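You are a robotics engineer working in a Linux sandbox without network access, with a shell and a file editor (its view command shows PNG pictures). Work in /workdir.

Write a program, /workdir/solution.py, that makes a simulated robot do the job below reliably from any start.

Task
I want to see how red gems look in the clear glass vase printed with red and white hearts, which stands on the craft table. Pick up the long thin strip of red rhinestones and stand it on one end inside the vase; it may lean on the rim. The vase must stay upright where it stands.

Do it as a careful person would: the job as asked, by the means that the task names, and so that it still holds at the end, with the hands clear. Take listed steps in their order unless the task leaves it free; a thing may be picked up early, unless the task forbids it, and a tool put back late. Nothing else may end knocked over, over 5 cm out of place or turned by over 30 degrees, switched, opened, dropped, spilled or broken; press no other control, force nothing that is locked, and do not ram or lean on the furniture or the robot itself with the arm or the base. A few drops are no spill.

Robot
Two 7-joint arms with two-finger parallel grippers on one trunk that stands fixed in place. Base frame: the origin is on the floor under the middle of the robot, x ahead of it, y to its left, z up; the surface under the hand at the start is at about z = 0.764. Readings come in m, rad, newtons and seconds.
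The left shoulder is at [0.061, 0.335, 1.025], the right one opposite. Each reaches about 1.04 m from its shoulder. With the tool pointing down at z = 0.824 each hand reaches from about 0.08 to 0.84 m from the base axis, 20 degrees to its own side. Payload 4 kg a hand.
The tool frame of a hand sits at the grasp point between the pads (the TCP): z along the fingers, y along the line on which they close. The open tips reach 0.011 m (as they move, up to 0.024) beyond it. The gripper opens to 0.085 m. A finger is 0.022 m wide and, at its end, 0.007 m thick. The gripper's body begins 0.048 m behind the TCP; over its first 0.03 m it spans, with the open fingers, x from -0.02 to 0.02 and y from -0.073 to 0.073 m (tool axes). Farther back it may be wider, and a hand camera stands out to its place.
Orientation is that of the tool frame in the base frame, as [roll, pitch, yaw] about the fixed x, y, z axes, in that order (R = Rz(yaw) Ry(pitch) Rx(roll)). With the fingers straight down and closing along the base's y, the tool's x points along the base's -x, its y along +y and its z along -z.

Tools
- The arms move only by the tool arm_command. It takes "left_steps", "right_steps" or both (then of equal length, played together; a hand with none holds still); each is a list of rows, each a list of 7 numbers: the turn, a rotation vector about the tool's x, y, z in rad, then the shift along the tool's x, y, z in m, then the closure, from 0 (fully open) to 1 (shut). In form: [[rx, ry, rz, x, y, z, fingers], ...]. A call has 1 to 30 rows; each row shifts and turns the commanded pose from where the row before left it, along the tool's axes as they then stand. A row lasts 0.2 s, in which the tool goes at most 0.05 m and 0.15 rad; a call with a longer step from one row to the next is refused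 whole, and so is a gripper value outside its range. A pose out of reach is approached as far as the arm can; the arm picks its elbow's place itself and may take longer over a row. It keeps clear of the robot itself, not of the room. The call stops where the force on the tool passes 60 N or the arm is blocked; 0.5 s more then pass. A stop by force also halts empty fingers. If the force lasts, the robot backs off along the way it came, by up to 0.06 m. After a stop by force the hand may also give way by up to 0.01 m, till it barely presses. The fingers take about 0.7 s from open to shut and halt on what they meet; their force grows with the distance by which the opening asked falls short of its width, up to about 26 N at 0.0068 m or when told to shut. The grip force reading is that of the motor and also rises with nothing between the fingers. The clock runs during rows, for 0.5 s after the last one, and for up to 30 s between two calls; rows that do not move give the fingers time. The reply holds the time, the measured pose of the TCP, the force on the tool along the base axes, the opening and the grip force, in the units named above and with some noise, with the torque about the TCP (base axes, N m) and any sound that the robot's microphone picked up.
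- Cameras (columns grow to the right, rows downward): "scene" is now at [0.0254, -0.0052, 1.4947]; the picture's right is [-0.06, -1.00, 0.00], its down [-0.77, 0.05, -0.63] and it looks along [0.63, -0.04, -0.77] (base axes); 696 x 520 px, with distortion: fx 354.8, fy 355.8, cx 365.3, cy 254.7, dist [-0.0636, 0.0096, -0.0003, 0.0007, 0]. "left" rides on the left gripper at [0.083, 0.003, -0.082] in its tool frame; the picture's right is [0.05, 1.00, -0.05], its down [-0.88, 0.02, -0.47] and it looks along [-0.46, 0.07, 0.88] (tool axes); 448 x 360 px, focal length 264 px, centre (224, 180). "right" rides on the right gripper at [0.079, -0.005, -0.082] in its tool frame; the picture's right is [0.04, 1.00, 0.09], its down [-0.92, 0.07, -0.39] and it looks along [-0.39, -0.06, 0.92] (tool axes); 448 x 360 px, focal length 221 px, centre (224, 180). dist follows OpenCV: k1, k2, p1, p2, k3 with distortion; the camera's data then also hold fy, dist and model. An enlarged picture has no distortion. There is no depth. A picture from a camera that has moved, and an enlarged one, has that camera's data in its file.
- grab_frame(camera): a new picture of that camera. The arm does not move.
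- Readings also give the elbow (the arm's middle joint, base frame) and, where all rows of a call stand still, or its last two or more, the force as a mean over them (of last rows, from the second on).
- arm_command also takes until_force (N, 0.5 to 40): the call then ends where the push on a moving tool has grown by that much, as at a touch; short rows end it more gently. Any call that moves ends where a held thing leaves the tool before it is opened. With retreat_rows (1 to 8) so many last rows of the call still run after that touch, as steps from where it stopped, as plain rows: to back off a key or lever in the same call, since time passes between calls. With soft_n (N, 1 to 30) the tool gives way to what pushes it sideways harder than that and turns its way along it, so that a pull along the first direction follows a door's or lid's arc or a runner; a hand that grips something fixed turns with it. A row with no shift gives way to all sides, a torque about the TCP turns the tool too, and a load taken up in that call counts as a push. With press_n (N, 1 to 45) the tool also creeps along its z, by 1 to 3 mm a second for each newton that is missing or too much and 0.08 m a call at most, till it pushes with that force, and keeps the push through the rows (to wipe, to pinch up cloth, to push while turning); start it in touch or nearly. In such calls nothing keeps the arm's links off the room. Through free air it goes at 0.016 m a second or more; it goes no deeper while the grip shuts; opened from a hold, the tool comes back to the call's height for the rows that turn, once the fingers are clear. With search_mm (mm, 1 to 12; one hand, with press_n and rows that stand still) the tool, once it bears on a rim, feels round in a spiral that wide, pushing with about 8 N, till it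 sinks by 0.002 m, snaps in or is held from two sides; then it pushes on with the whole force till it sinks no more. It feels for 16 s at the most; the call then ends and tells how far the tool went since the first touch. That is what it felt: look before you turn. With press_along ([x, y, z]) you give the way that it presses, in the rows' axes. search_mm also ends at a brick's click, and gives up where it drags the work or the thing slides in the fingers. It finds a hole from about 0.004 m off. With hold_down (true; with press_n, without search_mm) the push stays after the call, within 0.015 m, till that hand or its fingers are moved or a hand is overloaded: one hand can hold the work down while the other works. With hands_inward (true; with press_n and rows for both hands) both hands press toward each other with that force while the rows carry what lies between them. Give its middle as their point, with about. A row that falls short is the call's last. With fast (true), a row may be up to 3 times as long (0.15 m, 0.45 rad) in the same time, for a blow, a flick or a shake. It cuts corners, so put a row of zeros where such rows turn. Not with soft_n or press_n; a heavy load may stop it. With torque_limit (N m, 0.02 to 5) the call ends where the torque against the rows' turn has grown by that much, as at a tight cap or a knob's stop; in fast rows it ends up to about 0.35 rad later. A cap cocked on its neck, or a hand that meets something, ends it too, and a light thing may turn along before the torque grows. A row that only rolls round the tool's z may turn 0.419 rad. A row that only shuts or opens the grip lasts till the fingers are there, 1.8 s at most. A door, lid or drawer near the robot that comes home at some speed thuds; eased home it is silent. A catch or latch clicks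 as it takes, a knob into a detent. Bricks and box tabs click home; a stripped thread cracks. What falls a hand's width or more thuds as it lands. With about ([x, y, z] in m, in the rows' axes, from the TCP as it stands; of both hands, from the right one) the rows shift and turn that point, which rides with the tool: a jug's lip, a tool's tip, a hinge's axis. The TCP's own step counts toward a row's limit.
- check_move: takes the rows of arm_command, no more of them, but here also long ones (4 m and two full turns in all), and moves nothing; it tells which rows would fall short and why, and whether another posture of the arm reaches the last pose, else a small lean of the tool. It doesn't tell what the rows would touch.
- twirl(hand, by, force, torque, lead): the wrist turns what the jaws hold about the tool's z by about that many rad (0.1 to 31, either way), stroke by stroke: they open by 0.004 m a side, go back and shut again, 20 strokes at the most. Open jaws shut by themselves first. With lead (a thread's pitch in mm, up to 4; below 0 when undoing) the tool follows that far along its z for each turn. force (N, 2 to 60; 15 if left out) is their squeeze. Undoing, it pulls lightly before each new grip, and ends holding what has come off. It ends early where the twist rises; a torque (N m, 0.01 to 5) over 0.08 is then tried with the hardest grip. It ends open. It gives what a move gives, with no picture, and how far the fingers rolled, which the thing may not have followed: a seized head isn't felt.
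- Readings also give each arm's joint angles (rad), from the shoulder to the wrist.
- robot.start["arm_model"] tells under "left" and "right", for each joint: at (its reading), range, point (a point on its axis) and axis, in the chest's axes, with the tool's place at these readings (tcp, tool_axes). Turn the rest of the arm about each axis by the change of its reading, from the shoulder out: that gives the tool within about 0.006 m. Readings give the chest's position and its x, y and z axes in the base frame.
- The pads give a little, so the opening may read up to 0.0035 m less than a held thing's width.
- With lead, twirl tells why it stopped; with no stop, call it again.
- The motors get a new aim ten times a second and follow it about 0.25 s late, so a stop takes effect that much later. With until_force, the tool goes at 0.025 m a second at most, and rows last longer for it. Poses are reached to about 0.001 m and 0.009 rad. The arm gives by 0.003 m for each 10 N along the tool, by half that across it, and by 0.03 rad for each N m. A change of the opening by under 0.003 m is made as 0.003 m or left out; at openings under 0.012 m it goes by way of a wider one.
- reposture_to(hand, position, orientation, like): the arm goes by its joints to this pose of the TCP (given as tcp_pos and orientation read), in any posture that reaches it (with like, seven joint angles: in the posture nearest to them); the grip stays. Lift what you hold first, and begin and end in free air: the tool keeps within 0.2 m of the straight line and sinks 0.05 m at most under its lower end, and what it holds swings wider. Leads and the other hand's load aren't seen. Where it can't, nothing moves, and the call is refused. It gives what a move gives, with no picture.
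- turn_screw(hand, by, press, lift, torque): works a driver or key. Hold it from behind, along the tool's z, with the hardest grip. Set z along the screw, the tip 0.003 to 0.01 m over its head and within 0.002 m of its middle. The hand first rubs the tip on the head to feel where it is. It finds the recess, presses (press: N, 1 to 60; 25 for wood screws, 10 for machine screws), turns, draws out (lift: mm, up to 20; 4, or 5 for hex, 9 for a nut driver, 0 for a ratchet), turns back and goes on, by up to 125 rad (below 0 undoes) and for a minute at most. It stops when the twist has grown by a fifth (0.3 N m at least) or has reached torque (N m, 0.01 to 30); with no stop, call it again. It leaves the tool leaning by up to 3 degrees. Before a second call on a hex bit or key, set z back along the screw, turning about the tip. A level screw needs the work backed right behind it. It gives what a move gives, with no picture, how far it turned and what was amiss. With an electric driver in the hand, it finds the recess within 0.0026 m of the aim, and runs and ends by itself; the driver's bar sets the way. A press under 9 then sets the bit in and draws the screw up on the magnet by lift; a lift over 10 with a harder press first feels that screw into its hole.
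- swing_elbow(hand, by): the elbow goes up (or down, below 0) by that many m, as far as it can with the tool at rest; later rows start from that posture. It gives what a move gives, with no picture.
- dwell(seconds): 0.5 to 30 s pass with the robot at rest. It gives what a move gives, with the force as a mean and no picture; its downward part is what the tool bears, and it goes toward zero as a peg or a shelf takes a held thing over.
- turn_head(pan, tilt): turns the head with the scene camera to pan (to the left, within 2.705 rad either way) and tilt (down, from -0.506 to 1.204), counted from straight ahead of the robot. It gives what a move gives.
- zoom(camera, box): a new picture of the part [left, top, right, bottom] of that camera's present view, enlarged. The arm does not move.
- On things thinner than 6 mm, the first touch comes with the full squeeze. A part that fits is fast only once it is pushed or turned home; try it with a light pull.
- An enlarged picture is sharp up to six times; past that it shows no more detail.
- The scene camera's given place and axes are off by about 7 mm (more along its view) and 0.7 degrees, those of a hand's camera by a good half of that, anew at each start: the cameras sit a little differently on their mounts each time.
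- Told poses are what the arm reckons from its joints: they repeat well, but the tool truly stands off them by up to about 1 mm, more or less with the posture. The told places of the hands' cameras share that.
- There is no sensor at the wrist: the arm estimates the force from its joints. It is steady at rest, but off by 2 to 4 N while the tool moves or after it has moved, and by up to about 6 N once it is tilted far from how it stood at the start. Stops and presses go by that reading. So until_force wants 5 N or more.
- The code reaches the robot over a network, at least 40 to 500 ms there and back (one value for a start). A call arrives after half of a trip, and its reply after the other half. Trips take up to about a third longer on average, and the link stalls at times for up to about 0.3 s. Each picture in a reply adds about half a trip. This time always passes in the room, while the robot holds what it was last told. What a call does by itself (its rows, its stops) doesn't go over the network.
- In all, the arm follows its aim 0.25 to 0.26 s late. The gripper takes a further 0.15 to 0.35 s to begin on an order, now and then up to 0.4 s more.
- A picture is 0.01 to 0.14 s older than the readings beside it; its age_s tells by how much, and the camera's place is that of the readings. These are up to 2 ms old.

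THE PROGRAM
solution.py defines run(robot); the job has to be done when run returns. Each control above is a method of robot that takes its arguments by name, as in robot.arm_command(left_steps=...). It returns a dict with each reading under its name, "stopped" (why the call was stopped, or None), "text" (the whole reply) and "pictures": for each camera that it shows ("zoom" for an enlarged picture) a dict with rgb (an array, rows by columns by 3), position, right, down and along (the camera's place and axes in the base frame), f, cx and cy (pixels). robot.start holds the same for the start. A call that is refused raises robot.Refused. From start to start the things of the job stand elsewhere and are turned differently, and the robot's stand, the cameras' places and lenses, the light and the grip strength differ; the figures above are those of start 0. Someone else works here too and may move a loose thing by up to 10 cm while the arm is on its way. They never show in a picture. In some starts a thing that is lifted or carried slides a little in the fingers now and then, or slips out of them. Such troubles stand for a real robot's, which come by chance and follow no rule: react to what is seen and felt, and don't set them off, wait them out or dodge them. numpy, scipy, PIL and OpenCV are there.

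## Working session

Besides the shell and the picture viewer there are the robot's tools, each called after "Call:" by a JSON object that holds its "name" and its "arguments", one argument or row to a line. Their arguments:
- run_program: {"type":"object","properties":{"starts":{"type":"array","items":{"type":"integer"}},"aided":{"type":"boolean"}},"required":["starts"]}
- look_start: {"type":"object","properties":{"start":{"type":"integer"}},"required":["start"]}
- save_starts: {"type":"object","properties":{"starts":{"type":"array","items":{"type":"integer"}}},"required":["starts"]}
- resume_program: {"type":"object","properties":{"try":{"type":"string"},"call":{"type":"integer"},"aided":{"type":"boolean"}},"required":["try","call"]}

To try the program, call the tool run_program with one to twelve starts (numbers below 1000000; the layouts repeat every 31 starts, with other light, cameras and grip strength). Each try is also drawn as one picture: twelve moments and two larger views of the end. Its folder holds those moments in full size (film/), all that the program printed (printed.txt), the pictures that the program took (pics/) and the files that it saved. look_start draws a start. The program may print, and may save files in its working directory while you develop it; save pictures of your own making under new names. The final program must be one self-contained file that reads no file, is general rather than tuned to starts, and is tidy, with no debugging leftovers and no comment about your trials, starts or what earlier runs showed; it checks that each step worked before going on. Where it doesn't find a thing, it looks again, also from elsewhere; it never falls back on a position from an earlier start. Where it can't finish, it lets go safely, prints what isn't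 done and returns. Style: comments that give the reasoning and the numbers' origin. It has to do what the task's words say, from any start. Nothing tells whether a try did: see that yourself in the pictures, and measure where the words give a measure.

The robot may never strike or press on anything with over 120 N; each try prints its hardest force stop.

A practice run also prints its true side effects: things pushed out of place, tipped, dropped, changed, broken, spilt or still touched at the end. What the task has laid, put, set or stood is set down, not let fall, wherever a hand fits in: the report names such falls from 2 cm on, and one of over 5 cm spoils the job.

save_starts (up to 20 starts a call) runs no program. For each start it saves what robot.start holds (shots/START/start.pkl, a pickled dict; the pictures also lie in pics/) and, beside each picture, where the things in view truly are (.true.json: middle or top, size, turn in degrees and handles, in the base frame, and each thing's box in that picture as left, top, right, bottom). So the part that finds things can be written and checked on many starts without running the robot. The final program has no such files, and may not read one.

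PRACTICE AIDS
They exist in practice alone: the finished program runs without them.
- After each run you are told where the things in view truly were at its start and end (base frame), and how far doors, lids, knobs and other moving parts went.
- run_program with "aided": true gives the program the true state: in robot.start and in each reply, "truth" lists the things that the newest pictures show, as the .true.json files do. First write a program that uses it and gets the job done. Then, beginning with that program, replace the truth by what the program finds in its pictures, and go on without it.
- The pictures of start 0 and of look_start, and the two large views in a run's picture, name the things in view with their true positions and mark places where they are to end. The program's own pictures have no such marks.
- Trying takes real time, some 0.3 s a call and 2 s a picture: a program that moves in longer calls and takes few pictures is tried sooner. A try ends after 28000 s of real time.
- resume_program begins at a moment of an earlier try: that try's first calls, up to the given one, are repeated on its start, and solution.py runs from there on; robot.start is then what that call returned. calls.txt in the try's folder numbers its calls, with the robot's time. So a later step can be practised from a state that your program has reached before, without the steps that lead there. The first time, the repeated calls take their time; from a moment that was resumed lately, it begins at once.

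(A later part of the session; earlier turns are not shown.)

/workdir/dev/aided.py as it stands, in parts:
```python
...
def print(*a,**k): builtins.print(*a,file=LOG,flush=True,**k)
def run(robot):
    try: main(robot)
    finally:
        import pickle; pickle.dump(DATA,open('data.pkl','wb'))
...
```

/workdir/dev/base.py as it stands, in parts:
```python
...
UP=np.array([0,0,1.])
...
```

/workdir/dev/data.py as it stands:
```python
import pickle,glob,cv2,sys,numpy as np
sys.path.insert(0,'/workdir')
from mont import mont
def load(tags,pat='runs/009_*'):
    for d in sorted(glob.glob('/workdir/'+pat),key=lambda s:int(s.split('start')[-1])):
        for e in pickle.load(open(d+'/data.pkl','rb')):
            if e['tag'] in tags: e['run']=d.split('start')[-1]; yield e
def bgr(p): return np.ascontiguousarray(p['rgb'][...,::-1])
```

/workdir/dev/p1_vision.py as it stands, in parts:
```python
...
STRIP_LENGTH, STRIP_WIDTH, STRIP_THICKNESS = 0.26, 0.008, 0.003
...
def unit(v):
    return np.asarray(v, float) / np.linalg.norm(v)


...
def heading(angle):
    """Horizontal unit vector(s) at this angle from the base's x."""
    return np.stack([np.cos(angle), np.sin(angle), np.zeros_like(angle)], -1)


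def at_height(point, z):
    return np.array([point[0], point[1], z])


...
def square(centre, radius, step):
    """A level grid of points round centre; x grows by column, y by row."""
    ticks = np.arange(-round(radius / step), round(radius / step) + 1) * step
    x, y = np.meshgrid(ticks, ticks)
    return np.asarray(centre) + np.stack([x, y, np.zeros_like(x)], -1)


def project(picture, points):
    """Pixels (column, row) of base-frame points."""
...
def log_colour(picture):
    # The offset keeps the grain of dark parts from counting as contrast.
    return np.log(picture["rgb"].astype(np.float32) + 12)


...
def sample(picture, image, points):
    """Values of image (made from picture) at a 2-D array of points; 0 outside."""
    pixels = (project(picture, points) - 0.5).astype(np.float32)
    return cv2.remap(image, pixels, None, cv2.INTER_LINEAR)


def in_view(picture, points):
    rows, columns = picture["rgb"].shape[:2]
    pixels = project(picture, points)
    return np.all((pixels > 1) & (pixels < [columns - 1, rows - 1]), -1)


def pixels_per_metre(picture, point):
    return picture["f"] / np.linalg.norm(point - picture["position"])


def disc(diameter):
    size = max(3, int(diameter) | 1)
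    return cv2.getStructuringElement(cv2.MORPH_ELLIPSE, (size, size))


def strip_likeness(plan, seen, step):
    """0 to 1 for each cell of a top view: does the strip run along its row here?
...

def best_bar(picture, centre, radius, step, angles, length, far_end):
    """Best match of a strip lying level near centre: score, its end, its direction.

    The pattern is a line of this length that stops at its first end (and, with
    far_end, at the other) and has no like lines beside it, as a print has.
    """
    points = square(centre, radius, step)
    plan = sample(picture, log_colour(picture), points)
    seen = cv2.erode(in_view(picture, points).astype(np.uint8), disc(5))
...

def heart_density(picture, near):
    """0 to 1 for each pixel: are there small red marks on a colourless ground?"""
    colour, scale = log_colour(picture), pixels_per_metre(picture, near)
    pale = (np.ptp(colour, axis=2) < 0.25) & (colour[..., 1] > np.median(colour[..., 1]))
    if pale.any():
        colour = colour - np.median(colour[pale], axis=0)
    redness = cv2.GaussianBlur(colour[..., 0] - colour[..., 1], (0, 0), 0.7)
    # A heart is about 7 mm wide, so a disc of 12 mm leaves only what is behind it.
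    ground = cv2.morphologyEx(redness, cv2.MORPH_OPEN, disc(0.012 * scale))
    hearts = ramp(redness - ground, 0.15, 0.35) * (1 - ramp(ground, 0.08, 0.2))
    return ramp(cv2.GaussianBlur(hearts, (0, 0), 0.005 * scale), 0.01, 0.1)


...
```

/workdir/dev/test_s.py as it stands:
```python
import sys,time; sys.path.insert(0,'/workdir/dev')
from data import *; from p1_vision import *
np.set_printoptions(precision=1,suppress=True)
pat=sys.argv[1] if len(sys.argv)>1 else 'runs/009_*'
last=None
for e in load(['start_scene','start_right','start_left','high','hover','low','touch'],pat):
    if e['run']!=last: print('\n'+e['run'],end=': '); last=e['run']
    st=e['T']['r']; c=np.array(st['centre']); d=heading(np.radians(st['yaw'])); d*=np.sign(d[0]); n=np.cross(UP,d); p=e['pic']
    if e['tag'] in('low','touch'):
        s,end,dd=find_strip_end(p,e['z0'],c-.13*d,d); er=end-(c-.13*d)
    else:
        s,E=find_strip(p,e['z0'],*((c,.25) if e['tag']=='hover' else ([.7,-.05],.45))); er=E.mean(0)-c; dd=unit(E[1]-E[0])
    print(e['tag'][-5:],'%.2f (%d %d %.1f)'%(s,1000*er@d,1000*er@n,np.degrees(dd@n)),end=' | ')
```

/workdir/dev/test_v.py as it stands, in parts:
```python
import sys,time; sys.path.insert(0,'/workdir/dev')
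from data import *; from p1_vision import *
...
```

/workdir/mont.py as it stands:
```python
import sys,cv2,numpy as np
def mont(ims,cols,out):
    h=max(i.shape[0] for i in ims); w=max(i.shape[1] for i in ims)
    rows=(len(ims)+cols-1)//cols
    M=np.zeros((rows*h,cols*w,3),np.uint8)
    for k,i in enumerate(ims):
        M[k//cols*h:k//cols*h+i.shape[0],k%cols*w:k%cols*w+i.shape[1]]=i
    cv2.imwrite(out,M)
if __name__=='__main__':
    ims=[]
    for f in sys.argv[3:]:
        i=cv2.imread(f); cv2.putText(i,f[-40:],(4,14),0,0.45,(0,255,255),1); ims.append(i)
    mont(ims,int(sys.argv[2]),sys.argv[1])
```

View /workdir/runs/009_start1/film.png

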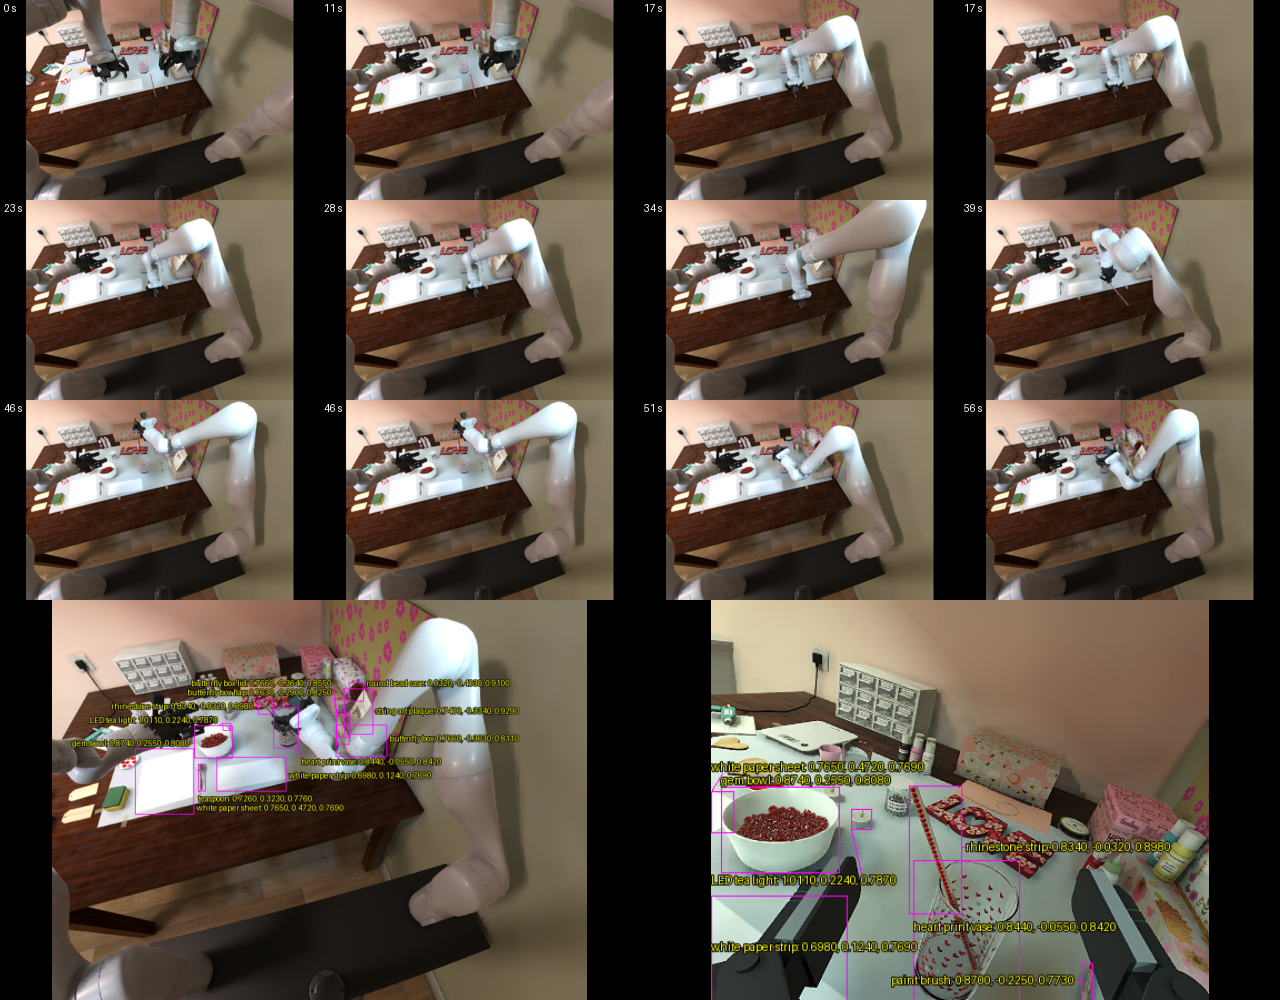

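```bash
cd /workdir && python3 mont.py /tmp/a.png 4 runs/009_start1/pics/{005_zoom,007_right,009_right,012_right,014_right,024_right,026_right,030_right,033_right,036_zoom,041_zoom,044_zoom}.png; cat runs/009_start1/log.txt | cut -c1-260; cat runs/009_start1/calls.txt | cut -c1-100
```

```text
     T rhines [0.66, -0.097, 0.77] 179.0 0 [0.769, 0.772]
     T heart  [0.844, -0.055, 0.842] -84.0 0 [0.769, 0.915]
PIC start_scene in hand [-320.9   66.7  407.6] 0 vase [0.844, -0.055, 0.842] w 0.0851 0.1
PIC start_right in hand [-320.9   66.7  407.6] 0 vase [0.844, -0.055, 0.842] w 0.0851 0.1
PIC start_left in hand [-320.9   66.7  407.6] 0 vase [0.844, -0.055, 0.842] w 0.0851 0.1
     T rhines [0.66, -0.097, 0.77] 179.0 0 [0.769, 0.772]
     T heart  [0.844, -0.055, 0.842] -84.0 0 [0.769, 0.915]
PIC vase_scene in hand [-320.9   66.7  407.6] 0 vase [0.844, -0.055, 0.842] w 0.0851 0.1
ik [-0.2342  0.6548  0.0241  1.7624  1.3978 -1.2522 -0.7196] 7.351467326178207e-06
observer 11.5 None [0.6812, 0.1898, 1.0792] F [1.6, -4.0, -0.7] w 0.0851 0.0 q [-0.253, 0.656, -0.003, 1.761, 1.408, -1.239, -0.714] e [0.3068, 0.399, 1.358] []
     T rhines [0.66, -0.097, 0.77] 179.0 0 [0.769, 0.772]
     T heart  [0.844, -0.055, 0.842] -84.0 0 [0.769, 0.915]
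PIC vase_left in hand [-320.9   66.7  407.6] 0 vase [0.844, -0.055, 0.842] w 0.0851 0.1
     T rhines [0.66, -0.097, 0.77] 179.0 0 [0.769, 0.772]
     T heart  [0.844, -0.055, 0.842] -84.0 0 [0.769, 0.915]
PIC vase_leftzoom in hand [-320.9   66.7  407.6] 0 vase [0.844, -0.055, 0.842] w 0.0851 0.1
ik [ 0.4338  0.324  -0.      1.2951 -0.0001  1.5226  2.6905] 2.424925033938691e-10
high 13.3 None [0.466, -0.141, 1.099] F [-1.2, -0.6, 0.1] w 0.0851 0.1 q [0.401, 0.328, -0.045, 1.29, 0.014, 1.527, 2.683] e [0.1871, -0.2821, 1.4231] []
     T rhines [0.66, -0.097, 0.77] 179.0 0 [0.769, 0.772]
     T heart  [0.844, -0.055, 0.842] -84.0 0 [0.769, 0.915]
PIC high in hand [-194.4   47.   328.3] 0 vase [0.844, -0.055, 0.842] w 0.0851 0.1
hover 15.4 None [0.56, -0.0956, 0.9096] F [-3.0, -0.4, -0.7] w 0.0851 0.0 q [0.415, 0.689, -0.037, 1.311, 0.024, 1.143, 2.667] e [0.3069, -0.2271, 1.3501] []
    err [-0.     -0.0003 -0.0004] [0.0006 0.002  0.0031]
     T rhines [0.66, -0.097, 0.77] 179.0 0 [0.769, 0.772]
     T heart  [0.844, -0.055, 0.842] -84.0 0 [0.769, 0.915]
PIC hover in hand [-100.3    0.7  139.4] 0 vase [0.844, -0.055, 0.842] w 0.0851 0.0
low 17.1 None [0.5606, -0.0956, 0.8199] F [-1.4, -1.6, -0.5] w 0.0299 0.1 q [0.419, 0.799, -0.03, 1.415, 0.026, 0.927, 2.667] e [0.3383, -0.2119, 1.3178] []
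    err [ 0.0006 -0.0003 -0.0001] [0.0006 0.002  0.0031]
     T rhines [0.66, -0.097, 0.77] 179.0 0 [0.769, 0.772]
     T heart  [0.844, -0.055, 0.842] -84.0 0 [0.769, 0.915]
PIC low in hand [-99.5   0.7  49.7] 0 vase [0.844, -0.055, 0.842] w 0.0299 0.1
touch 21.1 stopped in row 17 (right hand): the force on the tool changed by as much as was asked; the commanded pose now lies on the row's line, as far along as the tool got [0.5598, -0.0953, 0.7928] F [0.4, -1.2, 0.7] w 0.0299 0.0 q [0.415, 0.841, -0.035, 1.4
    err [-0.0002 -0.      0.0178] [0.0006 0.002  0.0031]
     T rhines [0.66, -0.097, 0.77] 179.0 0 [0.769, 0.772]
     T heart  [0.844, -0.055, 0.842] -84.0 0 [0.769, 0.915]
PIC touch in hand [-100.3    0.4   22.6] 0 vase [0.844, -0.055, 0.842] w 0.0299 0.0
grip 22.6 None [0.5602, -0.095, 0.7935] F [0.7, -0.3, 1.5] w 0.0084 0.5 q [0.417, 0.84, -0.035, 1.435, 0.035, 0.867, 2.66] e [0.3481, -0.208, 1.306] []
GRIP 0.0075 0.5 0.0084
grip 23.9 None [0.5601, -0.0947, 0.7935] F [0.6, -0.8, 2.2] w 0.0132 0.1 q [0.417, 0.84, -0.035, 1.435, 0.035, 0.867, 2.658] e [0.3481, -0.208, 1.306] []
grip 25.1 None [0.5601, -0.0946, 0.7935] F [0.4, -1.3, 2.5] w 0.0079 8.1 q [0.417, 0.84, -0.035, 1.435, 0.035, 0.867, 2.658] e [0.3481, -0.208, 1.306] []
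GRIP 0.0073999999999999995 8.1 0.0079
grip 26.5 None [0.5598, -0.0951, 0.7935] F [0.1, -0.2, 2.3] w 0.0123 0.1 q [0.415, 0.838, -0.037, 1.438, 0.035, 0.866, 2.658] e [0.348, -0.2091, 1.3058] []
grip 27.8 None [0.5597, -0.0954, 0.7935] F [0.3, -1.2, 2.8] w 0.0079 7.9 q [0.417, 0.838, -0.035, 1.438, 0.035, 0.866, 2.658] e [0.348, -0.2091, 1.3058] []
GRIP 0.0075 7.9 0.0079
grip 29.2 None [0.56, -0.096, 0.7937] F [-0.2, -1.7, 2.9] w 0.0123 0.0 q [0.415, 0.838, -0.035, 1.438, 0.035, 0.867, 2.658] e [0.348, -0.2091, 1.3058] []
grip 30.5 None [0.5598, -0.0947, 0.7937] F [0.2, -0.6, 2.4] w 0.0079 4.9 q [0.417, 0.84, -0.035, 1.435, 0.035, 0.867, 2.656] e [0.3479, -0.2079, 1.306] []
GRIP 0.0076 4.9 0.0079
     T rhines [0.66, -0.097, 0.77] 179.0 0 [0.769, 0.772]
     T heart  [0.844, -0.055, 0.842] -84.0 0 [0.769, 0.915]
PIC gripped in hand [-100.2   -0.2   23.7] 0 vase [0.844, -0.055, 0.842] w 0.0079 4.9
lift 32.4 None [0.56, -0.0955, 0.8933] F [-1.3, -1.3, -0.4] w 0.0079 5.0 q [0.401, 0.707, -0.063, 1.339, 0.047, 1.1, 2.649] e [0.3132, -0.2279, 1.345] []
    err [ 0.0002 -0.0008 -0.0004] [ 0.001  0.    -0.   ]
     T rhines [0.66, -0.098, 0.87] 179.0 0 [0.868, 0.871]
     T heart  [0.844, -0.055, 0.842] -84.0 0 [0.769, 0.915]
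PIC lifted in hand [-100.    -0.4   23.3] 0 vase [0.844, -0.055, 0.842] w 0.0079 5.0
back 34.4 None [0.4005, -0.099, 0.8939] F [-1.9, 0.5, 0.5] w 0.0079 5.4 q [0.529, 0.426, -0.089, 1.857, 0.052, 0.859, 2.477] e [0.213, -0.247, 1.408] []
    err [ 0.0005 -0.0011  0.0002] [-0.    -0.004  0.   ]
yaw 39.4 None [0.5948, -0.0665, 0.8928] F [-1.0, -0.4, 0.6] w 0.0079 5.7 q [0.738, 0.853, 0.611, 1.154, -0.471, 1.269, 0.192] e [0.3011, -0.12, 1.299] []
    err [ 0.0006 -0.0001 -0.0009] [ 0.0021 -0.0018 -0.005 ]
     T rhines [0.5, -0.101, 0.87] 20.0 0 [0.868, 0.872]
     T heart  [0.844, -0.055, 0.842] -84.0 0 [0.769, 0.915]
PIC yawed in hand [-100.8    0.1   23. ] 0 vase [0.844, -0.055, 0.842] w 0.0079 5.7
erect 43.5 None [0.6812, -0.1128, 1.1742] F [-5.7, -5.4, 1.0] w 0.0079 5.4 q [-0.106, 0.433, -0.559, 2.08, -0.072, -0.899, 0.267] e [0.2311, -0.3549, 1.408] []
    err [0.0001 0.0004 0.0002] [0.0096 0.0015 0.001 ]
     T rhines [0.703, -0.104, 1.073] -92.0 90 [0.943, 1.203]
     T heart  [0.844, -0.055, 0.842] -84.0 0 [0.769, 0.915]
PIC erect in hand [-101.2   -0.6   23.3] 90 vase [0.844, -0.055, 0.842] w 0.0079 5.4
over 45.6 None [0.8227, -0.062, 1.1734] F [-4.3, -5.0, 2.0] w 0.0079 5.1 q [0.021, 0.698, -0.503, 1.578, -0.105, -0.668, 0.396] e [0.328, -0.3299, 1.3489] []
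    err [ 0.0004  0.0007 -0.0006] [0.0056 0.0016 0.0008]
     T rhines [0.844, -0.054, 1.072] -82.0 90 [0.942, 1.202]
     T heart  [0.844, -0.055, 0.842] -84.0 0 [0.769, 0.915]
PIC over_leftzoom in hand [-101.4   -0.2   22.6] 90 vase [0.844, -0.055, 0.842] w 0.0079 5.1
in 47.8 None [0.8225, -0.062, 1.0782] F [-3.9, -3.4, -1.3] w 0.0079 5.2 q [0.026, 0.864, -0.497, 1.649, -0.014, -0.888, 0.379] e [0.3781, -0.3279, 1.3] []
    err [ 0.0002  0.0007 -0.0008] [0.0076 0.0017 0.0006]
lean 49.7 None [0.8079, -0.0214, 1.0172] F [-3.0, -5.1, 1.7] w 0.0079 5.2 q [0.187, 0.956, -0.375, 1.658, -0.07, -1.03, 0.579] e [0.3981, -0.2721, 1.2688] []
    err [-0.0001  0.0012 -0.0002] [0.0043 0.001  0.0012]
floor 51.3 None [0.8077, -0.0211, 1.0066] F [-3.2, -4.5, 4.0] w 0.0079 5.2 q [0.188, 0.979, -0.372, 1.656, -0.061, -1.052, 0.574] e [0.403, -0.2701, 1.261] []
    err [-0.0003  0.0015  0.0022] [0.004  0.0031 0.0012]
     T rhines [0.837, -0.036, 0.908] 109.0 90 [0.781, 1.036]
     T heart  [0.844, -0.055, 0.842] -84.0 0 [0.769, 0.915]
PIC floor_leftzoom in hand [-101.5   -0.    22.3] 90 vase [0.844, -0.055, 0.842] w 0.0079 5.2
grip 53.5 None [0.8082, -0.022, 1.0041] F [-2.0, -4.2, -0.1] w 0.0851 0.0 q [0.187, 0.984, -0.37, 1.656, -0.054, -1.054, 0.572] e [0.4039, -0.2711, 1.26] []
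away 55.6 None [0.6953, -0.0618, 1.046] F [-3.4, -3.7, -0.4] w 0.0851 0.0 q [0.147, 0.77, -0.412, 2.075, -0.103, -1.264, 0.555] e [0.3491, -0.293, 1.328] []
    err [ 0.0006 -0.0003 -0.0006] [ 0.0051  0.0027 -0.0008]
     T rhines [0.834, -0.032, 0.898] 112.0 90 [0.781, 1.014]
     T heart  [0.844, -0.055, 0.842] -84.0 0 [0.769, 0.915]
PIC end_leftzoom in hand [-148.5  -16.5  140.3] 90 vase [0.844, -0.055, 0.842] w 0.0851 0.0
     T rhines [0.834, -0.032, 0.898] 112.0 90 [0.781, 1.014]
     T heart  [0.844, -0.055, 0.842] -84.0 0 [0.769, 0.915]
PIC end_right in hand [-148.5  -16.5  140.3] 90 vase [0.844, -0.055, 0.842] w 0.0851 0.0
1 0.1 s zoom
2 11.5 s reposture_to
3 11.5 s grab_frame
4 11.6 s zoom
5 13.3 s reposture_to
6 13.4 s grab_frame
7 15.4 s arm_command
8 15.4 s grab_frame
9 17.1 s arm_command
10 17.2 s grab_frame
11 21.1 s arm_command
12 21.2 s grab_frame
13 22.6 s arm_command
14 23.9 s arm_command
15 25.1 s arm_command
16 26.5 s arm_command
17 27.8 s arm_command
18 29.2 s arm_command
19 30.5 s arm_command
20 30.6 s grab_frame
21 32.4 s arm_command
22 32.4 s grab_frame
23 34.4 s arm_command
24 39.4 s arm_command
25 39.4 s grab_frame
26 43.5 s arm_command
27 43.6 s grab_frame
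28 45.6 s arm_command
29 45.6 s zoom
30 47.8 s arm_command
31 49.7 s arm_command
32 51.3 s arm_command
33 51.3 s zoom
34 53.5 s arm_command
35 55.6 s arm_command
36 55.7 s zoom
37 55.8 s grab_frame
```

View /tmp/a.png

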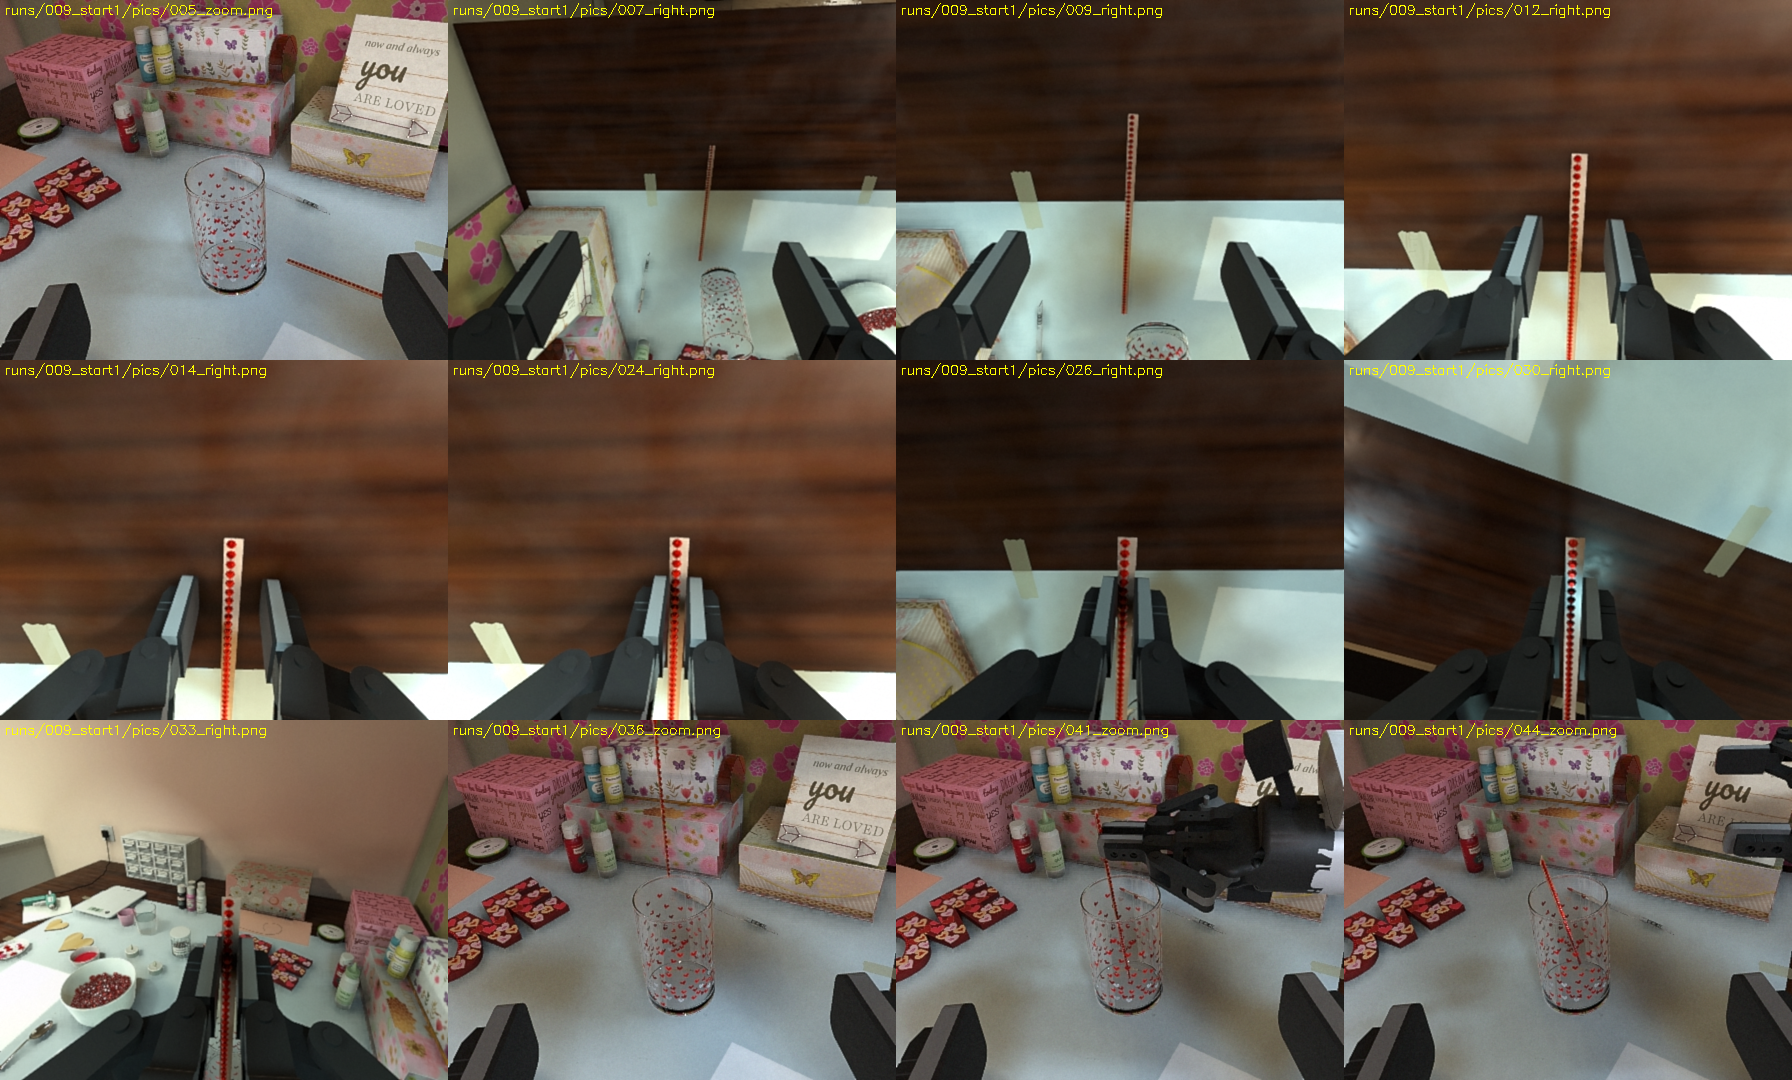

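```bash
cd /workdir && nproc && time python3 dev/test_s.py; echo; python3 - <<'E'
import json,glob,numpy as np
for s in range(16):
    f=sorted(glob.glob(f'shots/{s}/**/*scene*.true.json',recursive=True))[0]
    T=json.load(open(f)); T=T if isinstance(T,list) else T.get('things',T)
    o={t['name']:t for t in T}
    v=o.get('heart print vase'); r=o.get('rhinestone strip')
    print(s, v and (v['centre'],v['size'],round(float(np.hypot(v['centre'][0]-.06,v['centre'][1]+.335)),3)), r and (r['centre'],r['size'],r['yaw']))
E
```

```text
2

1: scene 0.88 (14 3 -0.5) | right 0.84 (14 0 -0.5) | _left 0.68 (-1 0 -0.5) | high 0.87 (14 0 -0.5) | hover 0.82 (17 0 -0.5) | low 0.82 (6 0 -0.0) | touch 0.84 (6 0 1.5) | 
2: scene 0.75 (5 17 -0.0) | right 0.75 (-10 1 -0.0) | _left 0.66 (-42 1 -0.0) | high 0.93 (-6 0 -0.0) | hover 0.98 (-4 0 -0.0) | low 0.82 (-4 0 1.0) | touch 0.79 (-4 -1 0.5) | 
3: scene 0.88 (-7 -1 -0.5) | right 0.93 (-3 2 -0.5) | _left 0.92 (0 8 -0.5) | high 0.94 (0 2 -0.5) | hover 0.90 (1 4 1.0) | low 0.89 (0 2 0.5) | touch 0.79 (0 3 -0.0) | 
4: scene 0.92 (-9 16 1.0) | right 0.87 (6 -1 -0.5) | _left 0.76 (6 -3 -0.5) | high 0.87 (4 0 -0.5) | hover 0.85 (-18 -1 -0.5) | low 0.78 (2 -2 1.0) | touch 0.60 (-2 -2 0.5) | 
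5: scene 0.89 (0 -11 -1.5) | right 0.91 (-9 4 -0.0) | _left 0.87 (-1 0 -0.0) | high 0.93 (-7 2 -0.0) | hover 0.90 (-6 2 0.0) | low 0.86 (-5 2 -0.5) | touch 0.78 (45 6 -4.0) | 
6: scene 0.89 (1 -3 0.5) | right 0.67 (2 -11 -1.0) | _left 0.94 (-2 16 0.5) | high 0.87 (4 -9 -1.0) | hover 0.92 (3 -6 -1.0) | low 0.83 (3 -3 -1.0) | touch 0.71 (2 -3 -0.5) | 
8: scene 0.92 (8 -1 0.0) | right 0.71 (-55 -13 0.0) | _left 0.92 (-1 2 0.0) | high 0.94 (-9 -5 0.0) | hover 0.90 (-14 -3 -0.0) | low 0.86 (-6 -2 -1.0) | touch 0.81 (-7 -2 -0.5) | 
9: scene 0.90 (0 -13 0.0) | right 0.96 (-3 2 0.0) | _left 0.90 (-5 6 0.0) | high 0.96 (-3 2 0.0) | hover 0.91 (-3 1 0.0) | low 0.95 (-5 1 -0.0) | touch 0.74 (-5 0 1.5) | 
11: scene 0.83 (-8 11 0.5) | right 0.86 (-4 3 0.5) | _left 0.87 (1 -2 0.5) | high 0.88 (0 5 0.5) | hover 0.91 (0 5 0.5) | low 0.87 (61 8 -2.5) | touch 0.80 (0 2 2.0) | 
12: scene 0.91 (2 0 0.0) | right 0.67 (-3 0 0.0) | _left 0.92 (0 3 0.0) | high 0.81 (-3 0 -1.5) | hover 0.82 (-4 -1 -1.5) | low 0.29 (55 -1 1.0) | low 0.82 (-3 0 -2.5) | touch 0.78 (-2 0 -1.0) | 
14: scene 0.84 (-19 8 -0.5) | right 0.84 (6 -5 -0.5) | _left 0.56 (-3 -1 -0.5) | high 0.86 (8 0 -0.5) | hover 0.87 (9 0 -0.5) | low 0.78 (3 0 -1.5) | touch 0.75 (3 -1 -1.0) | 
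15: scene 0.79 (3 6 0.5) | right 0.71 (-2 -5 0.5) | _left 0.38 (-72 7 0.5) | high 0.73 (1 -5 0.5) | hover 0.73 (10 -7 0.5) | low 0.69 (54 -4 -2.5) | touch 0.60 (2 -6 -1.0) | 
0 ([0.938, 0.012, 0.837], [0.085, 0.085, 0.146], 0.944) ([0.625, -0.15, 0.765], [0.26, 0.008, 0.003], 174.0)
1 ([0.844, -0.055, 0.842], [0.085, 0.085, 0.146], 0.832) ([0.66, -0.097, 0.77], [0.26, 0.008, 0.003], 179.0)
2 ([0.911, 0.073, 0.829], [0.085, 0.085, 0.146], 0.944) ([0.785, -0.186, 0.758], [0.26, 0.008, 0.003], -3.0)
3 ([0.86, -0.096, 0.827], [0.085, 0.085, 0.146], 0.835) ([0.673, -0.228, 0.756], [0.26, 0.008, 0.003], -1.0)
4 ([0.894, 0.127, 0.833], [0.085, 0.085, 0.146], 0.953) ([0.651, -0.095, 0.762], [0.26, 0.008, 0.003], 29.0)
5 ([0.96, -0.072, 0.826], [0.085, 0.085, 0.146], 0.938) ([0.619, -0.143, 0.754], [0.26, 0.008, 0.003], 12.0)
6 ([0.978, -0.098, 0.831], [0.085, 0.085, 0.146], 0.948) ([0.637, -0.165, 0.759], [0.26, 0.008, 0.003], -2.0)
7 ([0.956, -0.093, 0.837], [0.085, 0.085, 0.146], 0.928) ([0.639, -0.202, 0.765], [0.26, 0.008, 0.003], -13.0)
8 ([0.903, -0.24, 0.825], [0.085, 0.085, 0.146], 0.848) ([0.586, -0.18, 0.753], [0.26, 0.008, 0.003], 168.0)
9 ([0.913, 0.035, 0.831], [0.085, 0.085, 0.146], 0.93) ([0.83, -0.114, 0.759], [0.26, 0.008, 0.003], 174.0)
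10 ([0.819, -0.117, 0.829], [0.085, 0.085, 0.146], 0.79) ([0.606, -0.186, 0.758], [0.26, 0.008, 0.003], 164.0)
11 ([0.86, -0.109, 0.824], [0.085, 0.085, 0.146], 0.831) ([0.587, -0.127, 0.753], [0.26, 0.008, 0.003], -41.0)
12 ([0.95, 0.11, 0.823], [0.085, 0.085, 0.146], 0.995) ([0.601, -0.093, 0.751], [0.26, 0.008, 0.003], 165.0)
13 ([0.897, -0.015, 0.841], [0.085, 0.085, 0.146], 0.896) ([0.637, -0.201, 0.77], [0.26, 0.008, 0.003], 0.0)
14 ([0.901, -0.084, 0.831], [0.085, 0.085, 0.146], 0.878) ([0.623, -0.124, 0.76], [0.26, 0.008, 0.003], -136.0)
15 ([0.976, -0.071, 0.826], [0.085, 0.085, 0.146], 0.953) ([0.632, -0.251, 0.755], [0.26, 0.008, 0.003], -152.0)
real	0m57.050s
user	0m49.280s
sys	0m14.898s
```

```bash
cd /workdir && cat > dev/t.py <<'E'
import sys; sys.path.insert(0,'/workdir/dev')
from data import *; from p1_vision import *
rows=[]
for e in load(['low','touch']):
    if (e['run'],e['tag']) not in [('5','touch'),('11','low'),('15','low'),('4','touch'),('15','touch'),('9','low'),('2','touch'),('14','low')]: continue
    st=e['T']['r']; c=np.array(st['centre']); d=heading(np.radians(st['yaw'])); d*=np.sign(d[0]); n=np.cross(UP,d); p=e['pic']
    a,b=np.meshgrid(np.arange(-.1,.2,.001),np.arange(-.035,.035,.001))
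    pts=c-.13*d+a[...,None]*d+b[...,None]*n
    pl=sample(p,log_colour(p),pts); lk=strip_likeness(pl,in_view(p,pts),.001)
    im=np.hstack([sample(p,bgr(p),pts),np.dstack([(lk*255).astype(np.uint8)]*3)])
    im=cv2.resize(im,None,fx=2,fy=2); cv2.putText(im,e['run']+e['tag'],(5,15),0,.5,(0,255,255)); rows.append(im)
cv2.imwrite('/tmp/a.png',np.vstack(rows))
E
python3 dev/t.py
```

```text
(no output)
```

View /tmp/a.png

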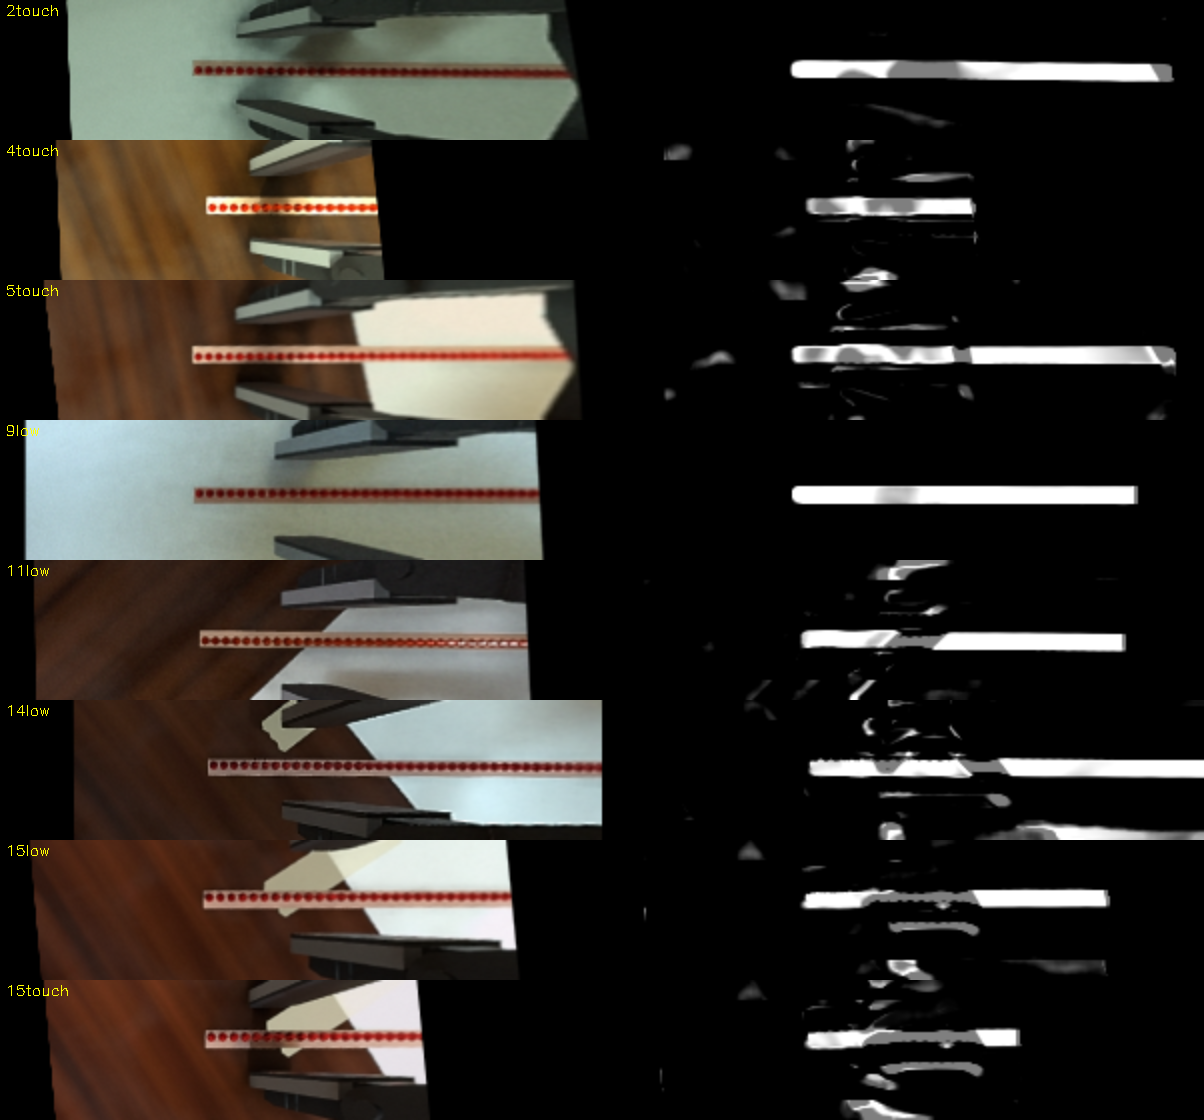

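```bash
cd /workdir && cp dev/p1_vision.py dev/p1_old.py && python3 - <<'E'
s=open('dev/p1_vision.py').read()
a=s.index('def best_bar('); b=s.index('def heart_density(')
new='''def best_runs(values):
    """Sum, first and last column of the stretch with the greatest sum in each row."""
    total = np.cumsum(values, axis=1)
    gain = total - np.minimum.accumulate(total, axis=1)
    last = gain.argmax(1)
    first = np.where(np.arange(total.shape[1]) <= last[:, None], total, np.inf).argmin(1)
    return gain.max(1), first, last


def find_strip(picture, centre, radius, step=0.002, angles=np.radians(np.arange(-90, 90, 1.5))):
    """Score and visible ends of the strip lying on the table round centre.

    The score is the length of clearly seen strip that the match is worth.
    Angles 1.5 degrees apart leave the ends within 2 mm of the line.
    """
    centre = centre + STRIP_THICKNESS / 2 * UP
    points = square(centre, radius, step)
    plan = sample(picture, log_colour(picture), points)
    seen = cv2.erode(in_view(picture, points).astype(np.uint8), disc(5))
    size, middle = plan.shape[1::-1], len(plan) // 2
    # Weights across the line: a peak on its middle, less the like lines 1 to
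    # 2 cm beside it that a print has and the strip has not.
    offsets = np.arange(-round(0.02 / step), round(0.02 / step) + 1) * step
    peak, beside = np.exp(-(offsets / 0.002) ** 2), np.abs(offsets) > 0.01
    across = peak / peak.sum() - beside / beside.sum()
    best_score, best_ends = -np.inf, None
    for angle in angles:
        spin = cv2.getRotationMatrix2D((middle, middle), np.degrees(angle), 1)
        likeness = strip_likeness(cv2.warpAffine(plan, spin, size),
                                  cv2.warpAffine(seen, spin, size, flags=cv2.INTER_NEAREST), step)
        # Across a paper's edge the likeness falls to 0.5, which has to count for the run.
        gain, first, last = best_runs(cv2.filter2D(likeness, -1, across[:, None]) - 0.3)
        too_long = np.maximum((last - first) * step - 1.1 * STRIP_LENGTH, 0)
        score = gain * step / 0.7 - 2 * too_long
        row = score.argmax()
        if score[row] > best_score:
            along = np.array([[first[row]], [last[row]]]) + 0.5 - middle
            cells = along * heading(angle) + (row - middle) * heading(angle + np.pi / 2)
            best_score, best_ends = score[row], centre + step * cells
    return best_score, best_ends


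'''
open('dev/p1_vision.py','w').write(s[:a]+new+s[b:])
E
cat > dev/test_s.py <<'E'
import sys,time; sys.path.insert(0,'/workdir/dev')
from data import *; from p1_vision import *
np.set_printoptions(precision=1,suppress=True)
pat=sys.argv[1] if len(sys.argv)>1 else 'runs/009_*'
last=None
for e in load(['start_scene','start_right','high','hover','low','touch'],pat):
    if e['run']!=last: print('\n'+e['run'],end=': '); last=e['run']
    st=e['T']['r']; c=np.array(st['centre']); d=heading(np.radians(st['yaw'])); d*=np.sign(d[0]); n=np.cross(UP,d); p=e['pic']; z=e['z0']
    if e['tag'] in('low','touch'): args=(at_height(c-.08*d,z),.11,.001,np.arctan2(d[1],d[0])+np.radians(np.arange(-8,8.1,.5)))
    elif e['tag']=='hover': args=(at_height(c,z),.25)
    else: args=(np.array([.7,-.05,z]),.45)
    s,E=find_strip(p,*args); er=E[0]-(c-.13*d); dd=unit(E[1]-E[0])
    m=np.zeros(p['rgb'].shape[:2],np.uint8)
    for t in np.linspace(-.14,.14,100):
        q=c+t*d
        if (q-p['position'])@p['along']>.03: cv2.circle(m,tuple(int(v) for v in project(p,q)),int((.025 if e['tag'][0]=='s' else .014)*pixels_per_metre(p,q))+1,1,-1)
    neg=find_strip(dict(p,rgb=cv2.inpaint(p['rgb'],m,3,cv2.INPAINT_TELEA)),*args)[0]
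    print(e['tag'][-5:],'%d/%d (%d %d %.1f L%d)'%(s*1000,neg*1000,1000*er@d,1000*er@n,np.degrees(dd@n),100*np.linalg.norm(E[1]-E[0])),end=' | ')
E
time python3 dev/test_s.py
```

```text
1: scene 249/24 (7 5 -0.5 L26) | right 245/32 (9 1 -0.5 L26) | high 250/33 (7 1 -0.5 L26) | hover 256/24 (5 1 -0.5 L27) | low 128/5 (5 0 0.5 L15) | touch 121/13 (6 0 0.5 L14) | 
2: scene 174/39 (4 17 0.0 L25) | right 174/42 (-5 1 -0.0 L24) | high 238/38 (-7 0 0.0 L25) | hover 256/63 (-5 0 0.0 L26) | low 139/0 (-6 -1 1.0 L16) | touch 134/0 (-5 -1 1.0 L16) | 
3: scene 231/27 (-8 0 -0.5 L26) | right 239/45 (-2 3 -0.5 L25) | high 240/24 (0 3 -0.5 L25) | hover 228/23 (0 1 1.0 L25) | low 124/3 (0 1 1.5 L16) | touch 108/17 (0 2 0.5 L14) | 
4: scene 233/35 (-6 14 1.0 L25) | right 238/24 (1 0 -0.5 L26) | high 236/30 (1 1 -0.5 L26) | hover 214/24 (0 0 -0.5 L24) | low 82/9 (1 -2 1.0 L11) | touch 49/7 (1 -2 0.5 L8) | 
5: scene 237/31 (0 -7 -1.5 L26) | right 229/38 (-10 4 0.0 L26) | high 236/35 (-8 2 -0.0 L26) | hover 225/76 (-7 1 -0.0 L25) | low 137/4 (-6 1 0.5 L16) | touch 126/10 (-5 0 1.0 L16) | 
6: scene 237/30 (1 -4 0.5 L26) | right 148/69 (1 -9 -1.0 L23) | high 219/54 (3 -7 -1.0 L25) | hover 236/15 (4 -3 -1.0 L25) | low 136/1 (3 -4 -0.5 L15) | touch 120/11 (2 -4 -0.0 L15) | 
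8: scene 237/41 (7 -1 -0.0 L26) | right 178/32 (-4 -13 0.0 L20) | high 241/42 (-6 -5 -0.0 L25) | hover 226/14 (-6 -3 -0.0 L25) | low 147/3 (-7 -2 -0.5 L16) | touch 104/14 (-8 -1 -1.0 L13) | 
9: scene 231/41 (1 -13 0.0 L25) | right 249/20 (-4 2 0.0 L26) | high 255/26 (-6 2 0.0 L26) | hover 240/16 (-5 1 0.0 L26) | low 156/4 (-5 1 -0.0 L16) | touch 86/1 (-6 1 1.0 L12) | 
11: scene 201/32 (-7 10 0.5 L25) | right 215/35 (-5 2 0.5 L26) | high 219/53 (-1 4 0.5 L26) | hover 229/5 (-1 4 0.5 L26) | low 135/7 (0 4 0.5 L16) | touch 86/6 (0 2 1.5 L11) | 
12: scene 232/33 (1 0 0.0 L26) | right 146/41 (-4 0 0.0 L26) | high 204/34 (-4 0 0.0 L26) | hover 223/30 (-5 1 -1.5 L26) | low 15/3 (79 -1 1.0 L5) | low 115/3 (-3 -1 -0.0 L16) | touch 108/5 (-2 0 -0.5 L14) | 
14: scene 209/44 (-20 9 -0.5 L26) | right 214/91 (5 -4 -0.5 L26) | high 221/59 (5 1 -0.5 L26) | hover 227/72 (5 1 -0.5 L26) | low 124/9 (3 0 -1.0 L15) | touch 121/8 (2 -1 -0.5 L15) | 
15: scene 183/25 (2 5 0.5 L25) | right 166/23 (76 -6 0.5 L18) | high 182/35 (-3 -6 0.5 L26) | hover 191/25 (0 -7 0.5 L27) | low 95/5 (0 -6 -0.5 L14) | touch 48/10 (1 -6 -1.0 L10) | 
real	1m19.489s
user	1m7.724s
sys	0m23.176s
```

```bash
cd /workdir && cat >> dev/data.py <<'E'
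import json
def from_file(f):
    j=json.load(open(f[:-4]+'.json')); p={k:(np.array(v) if isinstance(v,list) else v) for k,v in j.items()}
    p['rgb']=cv2.imread(f)[...,::-1].copy(); return p
E
for r in 007_start4 007_start5 008_start13; do ls runs/$r/pics/*.png | tail -4; done; cat runs/007_start4/pics/000_right.json; grep "T rhines" runs/007_start4/*.txt | tail -1;grep "T rhines" runs/007_start5/*.txt | tail -1; grep "T rhines" runs/008_start13/*.txt | tail -1
```

```text
runs/007_start4/pics/121_right.png
runs/007_start4/pics/124_right.png
runs/007_start4/pics/127_right.png
runs/007_start4/pics/131_right.png
runs/007_start5/pics/112_right.png
runs/007_start5/pics/115_right.png
runs/007_start5/pics/121_right.png
runs/007_start5/pics/126_right.png
runs/008_start13/pics/156_right.png
runs/008_start13/pics/159_right.png
runs/008_start13/pics/162_right.png
runs/008_start13/pics/167_right.png
{"position": [0.3595, -0.1353, 1.1757], "right": [0.0491, 0.9982, 0.0338], "down": [0.9349, -0.0579, 0.3502], "along": [0.3515, 0.0144, -0.9361], "f": 275.8, "cx": 224.0, "cy": 180.0, "age_s": 0.047}
```

```bash
cd /workdir && cat > dev/t.py <<'E'
import sys; sys.path.insert(0,'/workdir/dev')
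from data import *; from p1_vision import *
ims=[]
for r,z in (('007_start4',.76),('007_start5',.753),('008_start13',.768)):
    F=sorted(glob.glob(f'runs/{r}/pics/*right.png')); 
    for f in [F[int(i)] for i in np.linspace(len(F)*.3,len(F)-1,8)]:
        p=from_file(f); c=p['position']+p['along']*(z-p['position'][2])/min(p['along'][2],-.3); c[2]=z
        s,E=find_strip(p,c,.25); im=bgr(p)
        for q in project(p,E): cv2.circle(im,tuple(int(v) for v in q),8,(0,255,0),1)
        cv2.putText(im,'%s %d'%(f[-13:],s*1000),(5,20),0,.7,(0,255,255),2); ims.append(cv2.resize(im,None,fx=.6,fy=.6))
cv2.imwrite('/tmp/a.png',np.vstack([np.hstack(ims[i:i+6]) for i in range(0,24,6)]))
E
python3 dev/t.py
```

```text
(no output)
```

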